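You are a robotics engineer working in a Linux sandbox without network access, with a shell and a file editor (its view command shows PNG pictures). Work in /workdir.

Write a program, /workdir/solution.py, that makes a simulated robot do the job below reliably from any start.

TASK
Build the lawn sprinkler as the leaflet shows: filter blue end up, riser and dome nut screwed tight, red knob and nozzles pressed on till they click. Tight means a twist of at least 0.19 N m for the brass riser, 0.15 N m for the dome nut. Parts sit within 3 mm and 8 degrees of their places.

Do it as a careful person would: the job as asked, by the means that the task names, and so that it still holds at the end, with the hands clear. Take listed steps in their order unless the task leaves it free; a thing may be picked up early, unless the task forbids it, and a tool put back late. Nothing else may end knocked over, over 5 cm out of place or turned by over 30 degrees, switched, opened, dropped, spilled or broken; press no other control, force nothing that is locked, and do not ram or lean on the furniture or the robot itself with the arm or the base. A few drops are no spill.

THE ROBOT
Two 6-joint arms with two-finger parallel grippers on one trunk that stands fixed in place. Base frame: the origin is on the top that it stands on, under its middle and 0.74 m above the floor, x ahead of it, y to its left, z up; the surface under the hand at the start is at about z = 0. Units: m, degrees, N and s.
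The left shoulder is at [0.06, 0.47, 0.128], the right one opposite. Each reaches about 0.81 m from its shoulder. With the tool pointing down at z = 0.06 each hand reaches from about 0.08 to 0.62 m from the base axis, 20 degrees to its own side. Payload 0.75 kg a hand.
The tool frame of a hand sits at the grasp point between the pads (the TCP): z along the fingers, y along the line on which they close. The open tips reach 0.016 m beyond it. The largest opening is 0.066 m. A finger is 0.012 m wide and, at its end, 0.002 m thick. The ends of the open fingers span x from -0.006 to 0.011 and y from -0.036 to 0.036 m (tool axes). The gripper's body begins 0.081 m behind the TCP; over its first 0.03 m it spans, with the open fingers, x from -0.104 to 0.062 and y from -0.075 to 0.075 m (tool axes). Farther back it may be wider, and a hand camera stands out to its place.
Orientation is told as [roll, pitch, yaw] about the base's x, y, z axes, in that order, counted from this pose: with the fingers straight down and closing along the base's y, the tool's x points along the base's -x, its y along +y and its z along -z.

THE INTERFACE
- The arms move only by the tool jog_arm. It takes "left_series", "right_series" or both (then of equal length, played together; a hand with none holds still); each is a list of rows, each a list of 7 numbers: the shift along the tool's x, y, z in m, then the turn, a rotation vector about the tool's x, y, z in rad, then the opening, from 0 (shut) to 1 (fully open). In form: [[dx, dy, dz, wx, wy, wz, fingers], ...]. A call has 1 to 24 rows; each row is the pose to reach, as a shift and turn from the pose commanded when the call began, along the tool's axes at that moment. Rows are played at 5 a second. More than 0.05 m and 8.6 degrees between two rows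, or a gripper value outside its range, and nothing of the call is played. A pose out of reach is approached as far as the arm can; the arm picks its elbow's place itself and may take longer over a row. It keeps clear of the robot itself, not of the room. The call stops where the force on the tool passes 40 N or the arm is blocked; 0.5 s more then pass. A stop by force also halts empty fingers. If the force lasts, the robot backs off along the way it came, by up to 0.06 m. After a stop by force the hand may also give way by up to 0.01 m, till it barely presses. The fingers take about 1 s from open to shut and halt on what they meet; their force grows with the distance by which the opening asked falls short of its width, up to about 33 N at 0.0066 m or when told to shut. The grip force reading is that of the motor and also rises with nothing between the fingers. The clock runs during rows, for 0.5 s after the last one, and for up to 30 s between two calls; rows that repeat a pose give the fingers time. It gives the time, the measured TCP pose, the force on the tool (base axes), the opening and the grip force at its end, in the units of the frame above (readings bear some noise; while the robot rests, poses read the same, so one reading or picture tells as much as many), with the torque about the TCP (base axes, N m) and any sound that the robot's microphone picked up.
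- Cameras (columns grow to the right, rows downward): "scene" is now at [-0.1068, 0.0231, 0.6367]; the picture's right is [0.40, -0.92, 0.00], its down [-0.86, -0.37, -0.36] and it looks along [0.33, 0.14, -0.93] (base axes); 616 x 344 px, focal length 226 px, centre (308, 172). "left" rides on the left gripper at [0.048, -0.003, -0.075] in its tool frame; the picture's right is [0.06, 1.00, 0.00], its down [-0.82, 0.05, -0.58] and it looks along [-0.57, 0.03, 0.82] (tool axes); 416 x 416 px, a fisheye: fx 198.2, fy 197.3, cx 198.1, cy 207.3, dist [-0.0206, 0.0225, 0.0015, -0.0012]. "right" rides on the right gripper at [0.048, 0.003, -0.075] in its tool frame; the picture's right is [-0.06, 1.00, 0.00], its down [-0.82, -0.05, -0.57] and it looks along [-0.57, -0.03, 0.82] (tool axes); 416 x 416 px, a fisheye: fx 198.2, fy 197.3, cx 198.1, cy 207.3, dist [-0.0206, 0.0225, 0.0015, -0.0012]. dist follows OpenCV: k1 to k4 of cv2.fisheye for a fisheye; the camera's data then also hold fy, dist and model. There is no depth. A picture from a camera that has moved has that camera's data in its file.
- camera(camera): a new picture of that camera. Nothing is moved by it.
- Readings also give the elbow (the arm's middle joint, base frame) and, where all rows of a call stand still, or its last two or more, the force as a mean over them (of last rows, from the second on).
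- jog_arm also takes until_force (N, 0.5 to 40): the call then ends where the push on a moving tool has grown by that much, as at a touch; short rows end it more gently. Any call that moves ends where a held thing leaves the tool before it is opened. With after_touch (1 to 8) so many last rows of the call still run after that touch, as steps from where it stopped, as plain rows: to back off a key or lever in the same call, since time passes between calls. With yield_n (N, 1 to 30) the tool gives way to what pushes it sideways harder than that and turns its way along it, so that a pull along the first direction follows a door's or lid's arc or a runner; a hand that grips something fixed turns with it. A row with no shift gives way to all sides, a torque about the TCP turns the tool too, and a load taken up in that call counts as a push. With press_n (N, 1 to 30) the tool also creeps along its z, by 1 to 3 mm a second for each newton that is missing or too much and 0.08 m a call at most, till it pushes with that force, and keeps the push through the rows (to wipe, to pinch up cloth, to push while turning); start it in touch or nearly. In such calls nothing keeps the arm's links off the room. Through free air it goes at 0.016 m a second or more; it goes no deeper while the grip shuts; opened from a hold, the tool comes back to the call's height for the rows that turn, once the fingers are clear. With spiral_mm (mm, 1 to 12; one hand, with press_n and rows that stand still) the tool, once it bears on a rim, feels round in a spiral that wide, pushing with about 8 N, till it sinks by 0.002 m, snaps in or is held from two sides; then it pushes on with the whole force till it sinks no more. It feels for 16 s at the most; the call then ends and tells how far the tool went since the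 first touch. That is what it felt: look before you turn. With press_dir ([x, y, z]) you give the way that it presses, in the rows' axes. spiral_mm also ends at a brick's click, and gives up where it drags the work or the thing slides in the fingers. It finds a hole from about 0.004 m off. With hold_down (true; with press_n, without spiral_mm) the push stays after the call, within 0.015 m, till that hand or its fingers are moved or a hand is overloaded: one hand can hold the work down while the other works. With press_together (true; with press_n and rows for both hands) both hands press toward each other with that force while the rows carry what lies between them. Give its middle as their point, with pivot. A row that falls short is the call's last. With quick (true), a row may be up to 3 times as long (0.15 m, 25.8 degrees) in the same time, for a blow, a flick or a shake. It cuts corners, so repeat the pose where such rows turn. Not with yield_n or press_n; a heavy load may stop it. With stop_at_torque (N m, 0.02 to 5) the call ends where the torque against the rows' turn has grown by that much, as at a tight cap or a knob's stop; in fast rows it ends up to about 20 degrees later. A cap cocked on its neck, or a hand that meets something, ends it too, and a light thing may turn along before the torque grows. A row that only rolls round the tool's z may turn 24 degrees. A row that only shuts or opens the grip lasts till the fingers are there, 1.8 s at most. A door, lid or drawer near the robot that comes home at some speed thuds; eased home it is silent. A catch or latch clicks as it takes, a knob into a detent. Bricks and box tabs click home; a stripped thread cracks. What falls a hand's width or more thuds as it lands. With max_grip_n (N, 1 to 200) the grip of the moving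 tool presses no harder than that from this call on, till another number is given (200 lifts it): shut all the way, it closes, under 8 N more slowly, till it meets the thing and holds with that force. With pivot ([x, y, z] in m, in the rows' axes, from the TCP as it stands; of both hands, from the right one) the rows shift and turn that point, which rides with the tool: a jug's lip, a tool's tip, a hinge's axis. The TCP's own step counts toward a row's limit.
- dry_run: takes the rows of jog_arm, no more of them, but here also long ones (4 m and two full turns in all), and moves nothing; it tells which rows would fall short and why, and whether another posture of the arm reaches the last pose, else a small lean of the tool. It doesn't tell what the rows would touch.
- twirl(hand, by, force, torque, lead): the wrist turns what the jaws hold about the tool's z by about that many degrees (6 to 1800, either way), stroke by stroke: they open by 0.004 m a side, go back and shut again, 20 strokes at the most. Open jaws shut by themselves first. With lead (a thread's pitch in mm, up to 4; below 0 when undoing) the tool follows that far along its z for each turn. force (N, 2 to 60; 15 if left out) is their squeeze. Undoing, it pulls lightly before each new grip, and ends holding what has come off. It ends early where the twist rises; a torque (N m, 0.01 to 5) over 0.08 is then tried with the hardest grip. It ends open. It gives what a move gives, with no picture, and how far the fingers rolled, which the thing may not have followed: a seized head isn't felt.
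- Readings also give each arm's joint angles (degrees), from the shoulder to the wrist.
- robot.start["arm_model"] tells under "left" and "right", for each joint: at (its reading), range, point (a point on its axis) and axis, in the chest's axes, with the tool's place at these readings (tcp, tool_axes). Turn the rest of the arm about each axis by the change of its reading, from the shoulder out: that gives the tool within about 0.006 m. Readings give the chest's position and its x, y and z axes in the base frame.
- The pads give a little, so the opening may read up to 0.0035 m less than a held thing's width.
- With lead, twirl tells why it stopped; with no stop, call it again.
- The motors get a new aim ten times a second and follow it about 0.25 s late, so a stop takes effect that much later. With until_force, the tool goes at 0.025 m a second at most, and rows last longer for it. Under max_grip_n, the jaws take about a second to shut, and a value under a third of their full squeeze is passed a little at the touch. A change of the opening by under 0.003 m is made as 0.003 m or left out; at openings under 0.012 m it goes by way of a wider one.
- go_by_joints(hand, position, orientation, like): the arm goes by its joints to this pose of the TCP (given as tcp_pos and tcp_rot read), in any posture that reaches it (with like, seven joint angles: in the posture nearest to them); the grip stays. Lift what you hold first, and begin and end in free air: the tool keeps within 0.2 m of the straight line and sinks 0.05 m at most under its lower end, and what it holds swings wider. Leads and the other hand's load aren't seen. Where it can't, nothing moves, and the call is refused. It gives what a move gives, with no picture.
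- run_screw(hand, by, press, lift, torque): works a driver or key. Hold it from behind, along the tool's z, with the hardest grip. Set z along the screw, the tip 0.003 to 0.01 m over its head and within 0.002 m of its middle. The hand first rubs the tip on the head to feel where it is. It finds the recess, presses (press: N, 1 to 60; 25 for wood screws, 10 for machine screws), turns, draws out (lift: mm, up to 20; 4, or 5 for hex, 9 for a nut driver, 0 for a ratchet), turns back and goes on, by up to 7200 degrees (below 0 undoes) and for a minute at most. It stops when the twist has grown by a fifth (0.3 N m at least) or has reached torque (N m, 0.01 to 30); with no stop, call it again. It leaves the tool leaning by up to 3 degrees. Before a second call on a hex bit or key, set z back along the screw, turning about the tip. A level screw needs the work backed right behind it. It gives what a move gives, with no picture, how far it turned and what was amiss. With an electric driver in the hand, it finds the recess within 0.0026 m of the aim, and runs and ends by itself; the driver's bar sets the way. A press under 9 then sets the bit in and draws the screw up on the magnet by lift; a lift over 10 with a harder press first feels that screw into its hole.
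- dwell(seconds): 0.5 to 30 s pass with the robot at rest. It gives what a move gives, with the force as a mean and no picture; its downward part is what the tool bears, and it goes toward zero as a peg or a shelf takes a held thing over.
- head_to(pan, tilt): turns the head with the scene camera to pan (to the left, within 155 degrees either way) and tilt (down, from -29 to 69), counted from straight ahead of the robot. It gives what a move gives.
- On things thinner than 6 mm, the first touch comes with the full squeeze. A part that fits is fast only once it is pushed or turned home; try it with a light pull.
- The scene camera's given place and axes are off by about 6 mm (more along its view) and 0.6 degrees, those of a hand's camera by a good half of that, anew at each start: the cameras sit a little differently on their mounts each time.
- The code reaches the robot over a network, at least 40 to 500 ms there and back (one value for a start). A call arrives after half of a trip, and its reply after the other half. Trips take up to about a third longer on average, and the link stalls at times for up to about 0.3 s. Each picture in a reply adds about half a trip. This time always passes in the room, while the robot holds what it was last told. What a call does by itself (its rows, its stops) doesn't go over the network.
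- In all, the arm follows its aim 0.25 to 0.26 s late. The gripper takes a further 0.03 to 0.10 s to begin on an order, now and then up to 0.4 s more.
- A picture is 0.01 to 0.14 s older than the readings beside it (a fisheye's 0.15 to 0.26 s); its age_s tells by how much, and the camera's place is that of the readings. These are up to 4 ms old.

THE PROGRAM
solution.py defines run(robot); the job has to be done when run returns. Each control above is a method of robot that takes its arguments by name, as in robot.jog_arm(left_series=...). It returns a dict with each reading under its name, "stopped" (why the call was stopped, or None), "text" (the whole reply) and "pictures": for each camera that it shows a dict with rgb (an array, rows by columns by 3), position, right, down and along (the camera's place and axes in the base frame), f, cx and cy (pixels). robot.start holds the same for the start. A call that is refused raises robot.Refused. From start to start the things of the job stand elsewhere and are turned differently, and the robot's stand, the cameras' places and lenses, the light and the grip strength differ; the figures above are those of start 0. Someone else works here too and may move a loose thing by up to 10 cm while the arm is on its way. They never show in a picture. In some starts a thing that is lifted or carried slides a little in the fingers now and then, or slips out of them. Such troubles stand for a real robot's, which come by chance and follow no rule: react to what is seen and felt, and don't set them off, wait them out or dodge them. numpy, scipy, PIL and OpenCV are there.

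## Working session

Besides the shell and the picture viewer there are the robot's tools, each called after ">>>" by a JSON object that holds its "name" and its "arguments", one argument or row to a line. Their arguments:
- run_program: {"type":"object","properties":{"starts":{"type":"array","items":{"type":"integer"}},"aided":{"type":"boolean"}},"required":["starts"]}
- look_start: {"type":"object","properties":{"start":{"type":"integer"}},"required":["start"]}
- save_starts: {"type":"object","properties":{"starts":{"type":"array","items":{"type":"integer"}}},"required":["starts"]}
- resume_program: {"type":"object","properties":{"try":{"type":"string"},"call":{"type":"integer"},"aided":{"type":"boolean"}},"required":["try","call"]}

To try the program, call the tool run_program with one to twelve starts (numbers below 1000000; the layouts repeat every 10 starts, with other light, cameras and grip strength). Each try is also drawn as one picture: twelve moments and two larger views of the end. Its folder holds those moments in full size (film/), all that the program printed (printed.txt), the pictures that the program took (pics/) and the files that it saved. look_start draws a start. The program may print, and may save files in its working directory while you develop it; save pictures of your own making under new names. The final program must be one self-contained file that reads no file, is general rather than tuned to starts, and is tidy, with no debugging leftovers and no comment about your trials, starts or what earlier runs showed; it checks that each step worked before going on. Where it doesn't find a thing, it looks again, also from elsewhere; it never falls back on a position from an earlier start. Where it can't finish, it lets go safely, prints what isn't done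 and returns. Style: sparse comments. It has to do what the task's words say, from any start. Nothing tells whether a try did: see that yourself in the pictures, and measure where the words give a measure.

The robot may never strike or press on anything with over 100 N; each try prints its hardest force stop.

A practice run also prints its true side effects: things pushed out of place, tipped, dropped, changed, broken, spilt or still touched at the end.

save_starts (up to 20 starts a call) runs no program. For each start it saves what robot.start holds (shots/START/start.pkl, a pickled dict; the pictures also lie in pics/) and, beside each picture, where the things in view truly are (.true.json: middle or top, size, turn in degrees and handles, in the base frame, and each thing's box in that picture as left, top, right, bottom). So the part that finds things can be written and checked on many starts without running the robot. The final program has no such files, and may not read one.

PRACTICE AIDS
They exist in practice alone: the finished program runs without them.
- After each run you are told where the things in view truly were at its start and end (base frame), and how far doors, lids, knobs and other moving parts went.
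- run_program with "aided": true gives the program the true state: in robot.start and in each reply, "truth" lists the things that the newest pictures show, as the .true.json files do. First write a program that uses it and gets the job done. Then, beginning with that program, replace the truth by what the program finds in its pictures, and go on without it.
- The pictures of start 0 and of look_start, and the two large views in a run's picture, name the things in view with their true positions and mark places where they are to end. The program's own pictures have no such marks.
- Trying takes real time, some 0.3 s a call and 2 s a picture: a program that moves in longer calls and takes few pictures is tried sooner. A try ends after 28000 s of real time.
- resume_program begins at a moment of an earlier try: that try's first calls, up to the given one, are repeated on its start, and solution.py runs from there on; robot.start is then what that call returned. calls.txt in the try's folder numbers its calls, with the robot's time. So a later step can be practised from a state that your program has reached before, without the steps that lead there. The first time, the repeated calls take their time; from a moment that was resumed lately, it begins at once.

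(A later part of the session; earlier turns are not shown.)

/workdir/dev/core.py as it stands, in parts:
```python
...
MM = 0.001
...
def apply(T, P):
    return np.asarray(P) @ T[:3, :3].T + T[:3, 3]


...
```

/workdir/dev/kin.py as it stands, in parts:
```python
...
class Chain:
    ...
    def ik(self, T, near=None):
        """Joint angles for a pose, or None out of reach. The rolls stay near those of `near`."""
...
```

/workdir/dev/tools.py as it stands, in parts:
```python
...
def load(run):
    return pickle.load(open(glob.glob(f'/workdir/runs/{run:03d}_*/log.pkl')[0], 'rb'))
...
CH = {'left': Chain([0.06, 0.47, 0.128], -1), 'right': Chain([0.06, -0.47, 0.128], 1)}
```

View /tmp/a.png

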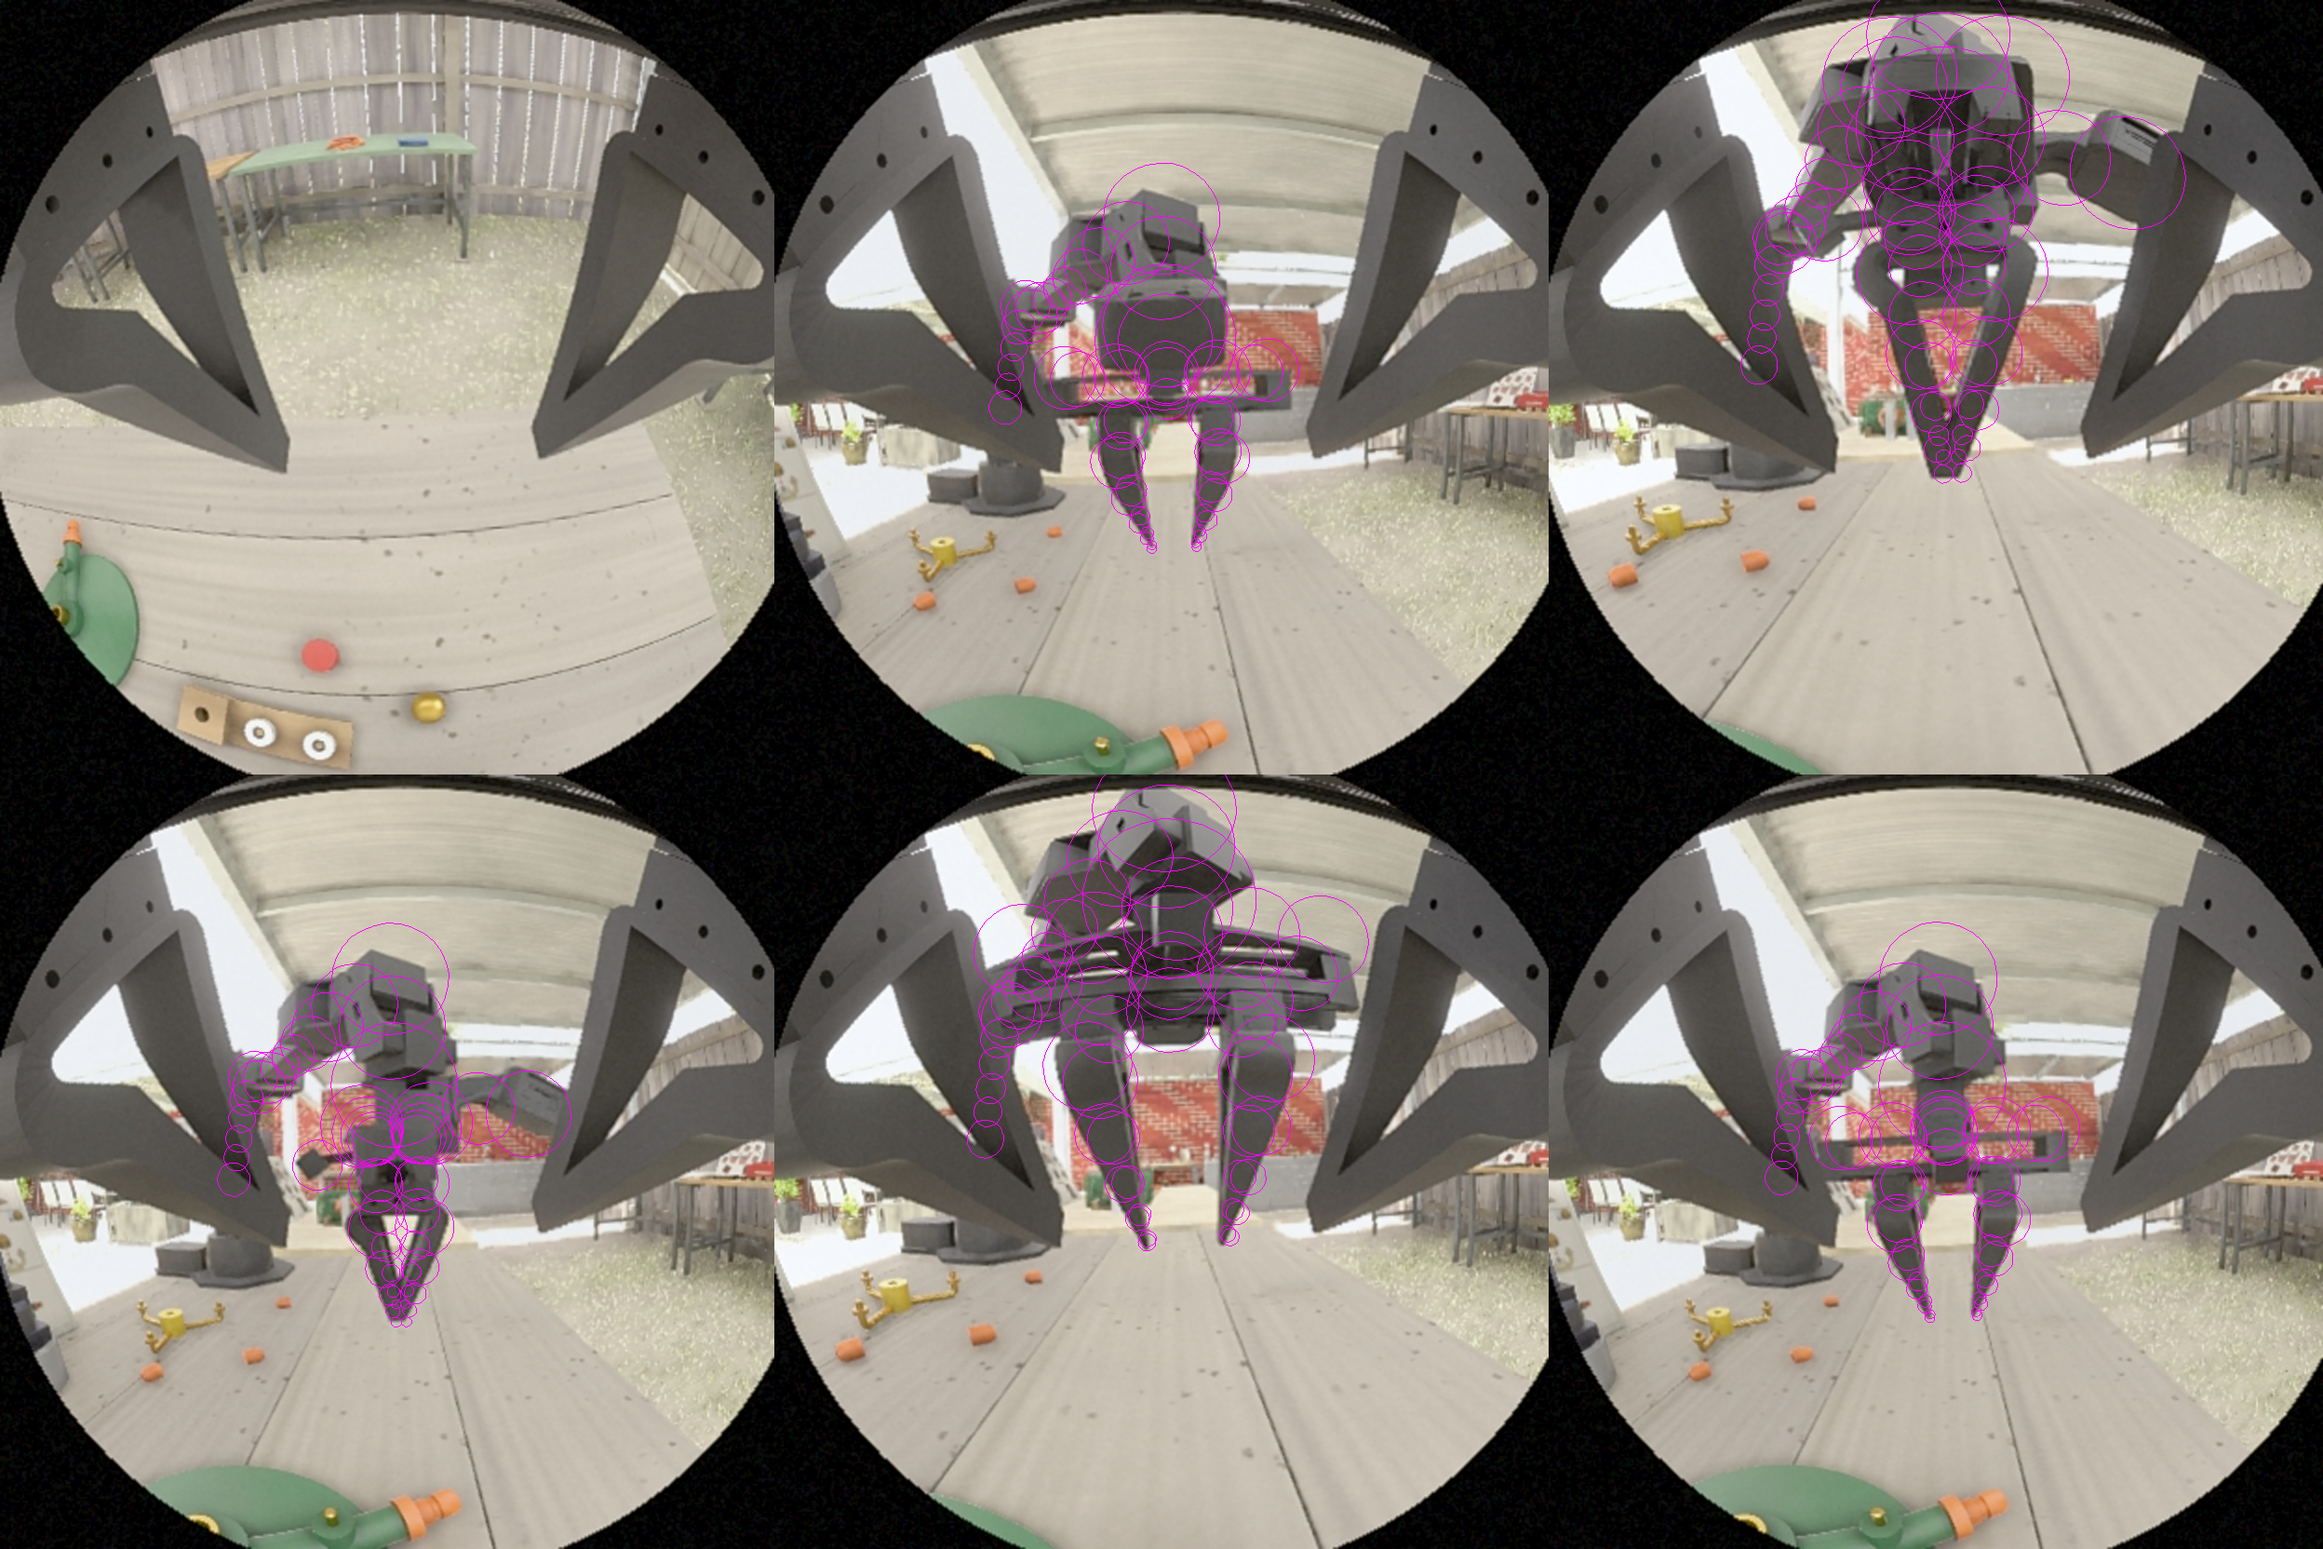

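View /tmp/b.png

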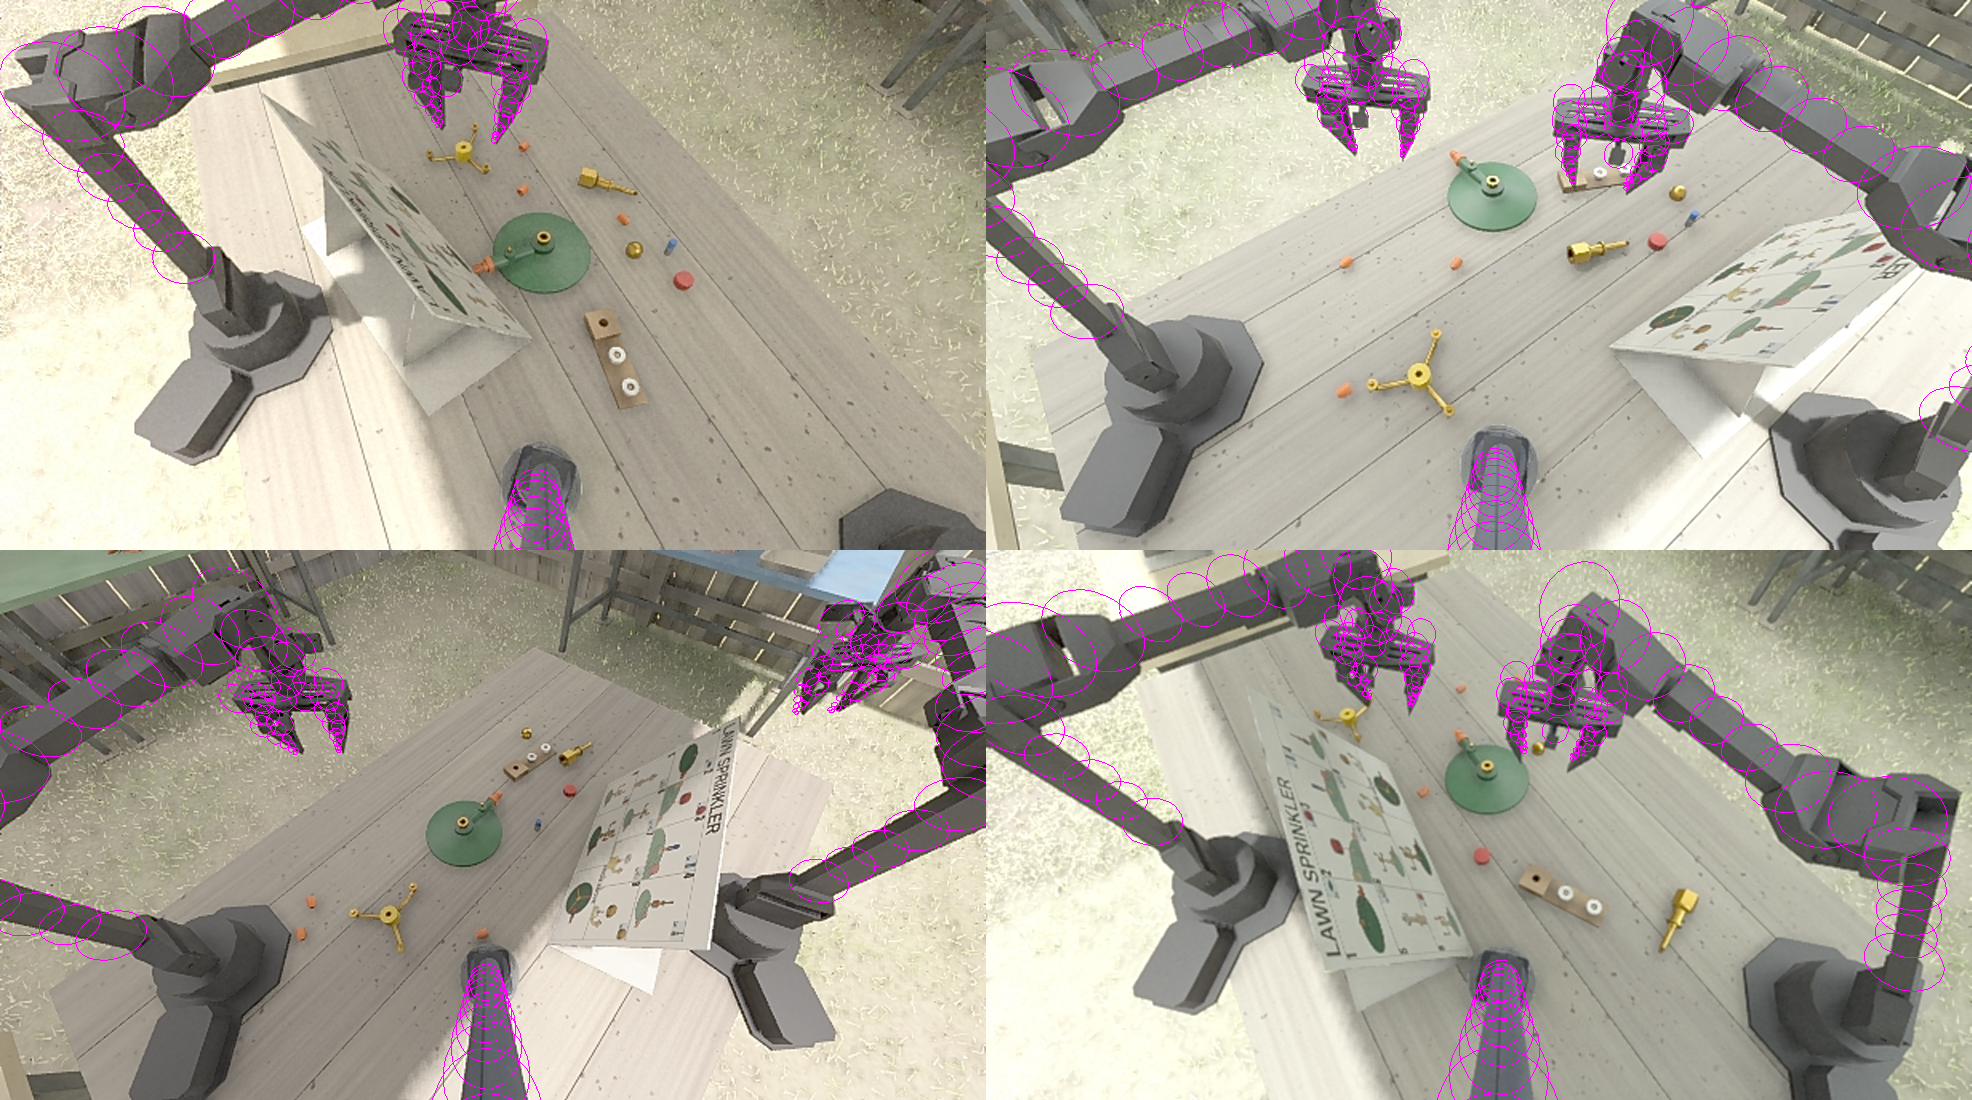

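```bash
cd /workdir; cat > /tmp/t3.py <<'E'
import sys,re; sys.path.insert(0,'dev')
from tools import *
FINGER=[(-0.5,1.5,12.5,3),(5.5,1.5,12.5,3),(-2.5,4,4,4),(7,4,4,4),(-6,8,-8,6),(8,8,-8,6),(-10,13,-25,10),(11,13,-25,10),(-15,17,-48,15),(15,17,-48,15),(-12,14,-70,14),(12,14,-70,14)]
HAND=[(x,y,-95,17) for x in(-14,14) for y in(-58,-29,0,29,58)]+[(48,0,-81,15),(-50,0,-112,22),(-82,0,-108,27),(0,0,-128,36),(0,0,-165,33),(0,0,-200,36)]
ch=CH['right']
B=[(T,ch.ik(T)) for t,T,d in pickle.load(open('/tmp/B.pkl','rb')) if t=='self']
B=[(T,q) for T,q in B if q[0]<75]
print(len(B))
def S(gap):
    return np.array([(x,s*(y+gap/2),z,r) for x,y,z,r in FINGER for s in(1,-1)]+HAND,float)
def res(x,gap,full=False):
    s=S(gap); out=[];who=[]
    for T,q in B:
        P=apply(T,s[:,:3]*MM)*1000-[60,-470,0]; r=np.hypot(P[:,0],P[:,1]); d=[]
        for R,H in x.reshape(-1,2):
            a,b=r-R,P[:,2]-H; d.append(np.hypot(np.maximum(a,0),np.maximum(b,0))+np.minimum(np.maximum(a,b),0)-s[:,3])
        d=np.array(d); out.append(d.min()); who.append(np.unravel_index(d.argmin(),d.shape))
    return (np.array(out),who) if full else np.array(out)
for gap in (66,30,0):
    r=least_squares(res,[130,20,110,50,90,90,60,170],args=(gap,),loss='soft_l1',f_scale=3); print(gap,r.x,np.percentile(r.fun,[0,5,25,50,75,95,100]))
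    if gap==66: x=r.x
d,who=res(x,66,True)
for (T,q),dd,w in sorted(zip(B,d,who),key=lambda t:t[1])[::-1][:10]: print(round(dd),w[0],S(66)[w[1]],q,T[2,3])
E
python3 /tmp/t3.py
```

```text
67
66 [121.61  -4.06 114.5   62.82 112.09  84.94  28.03 168.31] [-8.4  -5.88 -1.4   0.    1.19  5.58 11.32]
30 [ 166.31    4.55  112.83 -746.6   115.32   85.42   28.03  202.75] [-10.33  -6.44  -1.02  -0.05   0.95   5.84  13.3 ]
0 [183.74   4.55 117.05  84.49 121.47  85.18  28.03 171.67] [-18.46  -7.62  -1.12  -0.05   1.06  10.48  20.55]
11 2 [-14.  58. -95.  17.] [ 43.46 -13.15 152.01 -29.38  44.15 -70.67] 0.02
9 2 [ -82.    0. -108.   27.] [ 30.02 -12.16 151.06   7.95  21.49 164.59] 0.02
7 2 [ 14.  58. -95.  17.] [  28.35   -8.56  151.85   40.52   49.52 -129.02] 0.02
6 2 [-14.  58. -95.  17.] [ 21.42 -17.27 155.69 -30.79  39.7  -83.42] 0.02
5 1 [ 15. -50. -48.  15.] [-21.54  -2.03 144.18  20.05  63.77  24.88] 0.02
4 1 [-15.  50. -48.  15.] [  35.2   -18.49  153.35    0.     45.14 -138.67] 0.02
4 1 [-15. -50. -48.  15.] [ 54.11  -2.67 144.99 -22.58  62.51 152.  ] 0.02
3 1 [ 15.  50. -48.  15.] [ 30.75 -18.92 153.7    0.    45.22 -39.54] 0.02
2 1 [-15.  50. -48.  15.] [  34.    -17.    152.1     0.     44.9  -121.37] 0.02
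2 1 [ 15. -50. -48.  15.] [ 59.46 -21.39 155.62   0.    45.77  26.27] 0.02
```

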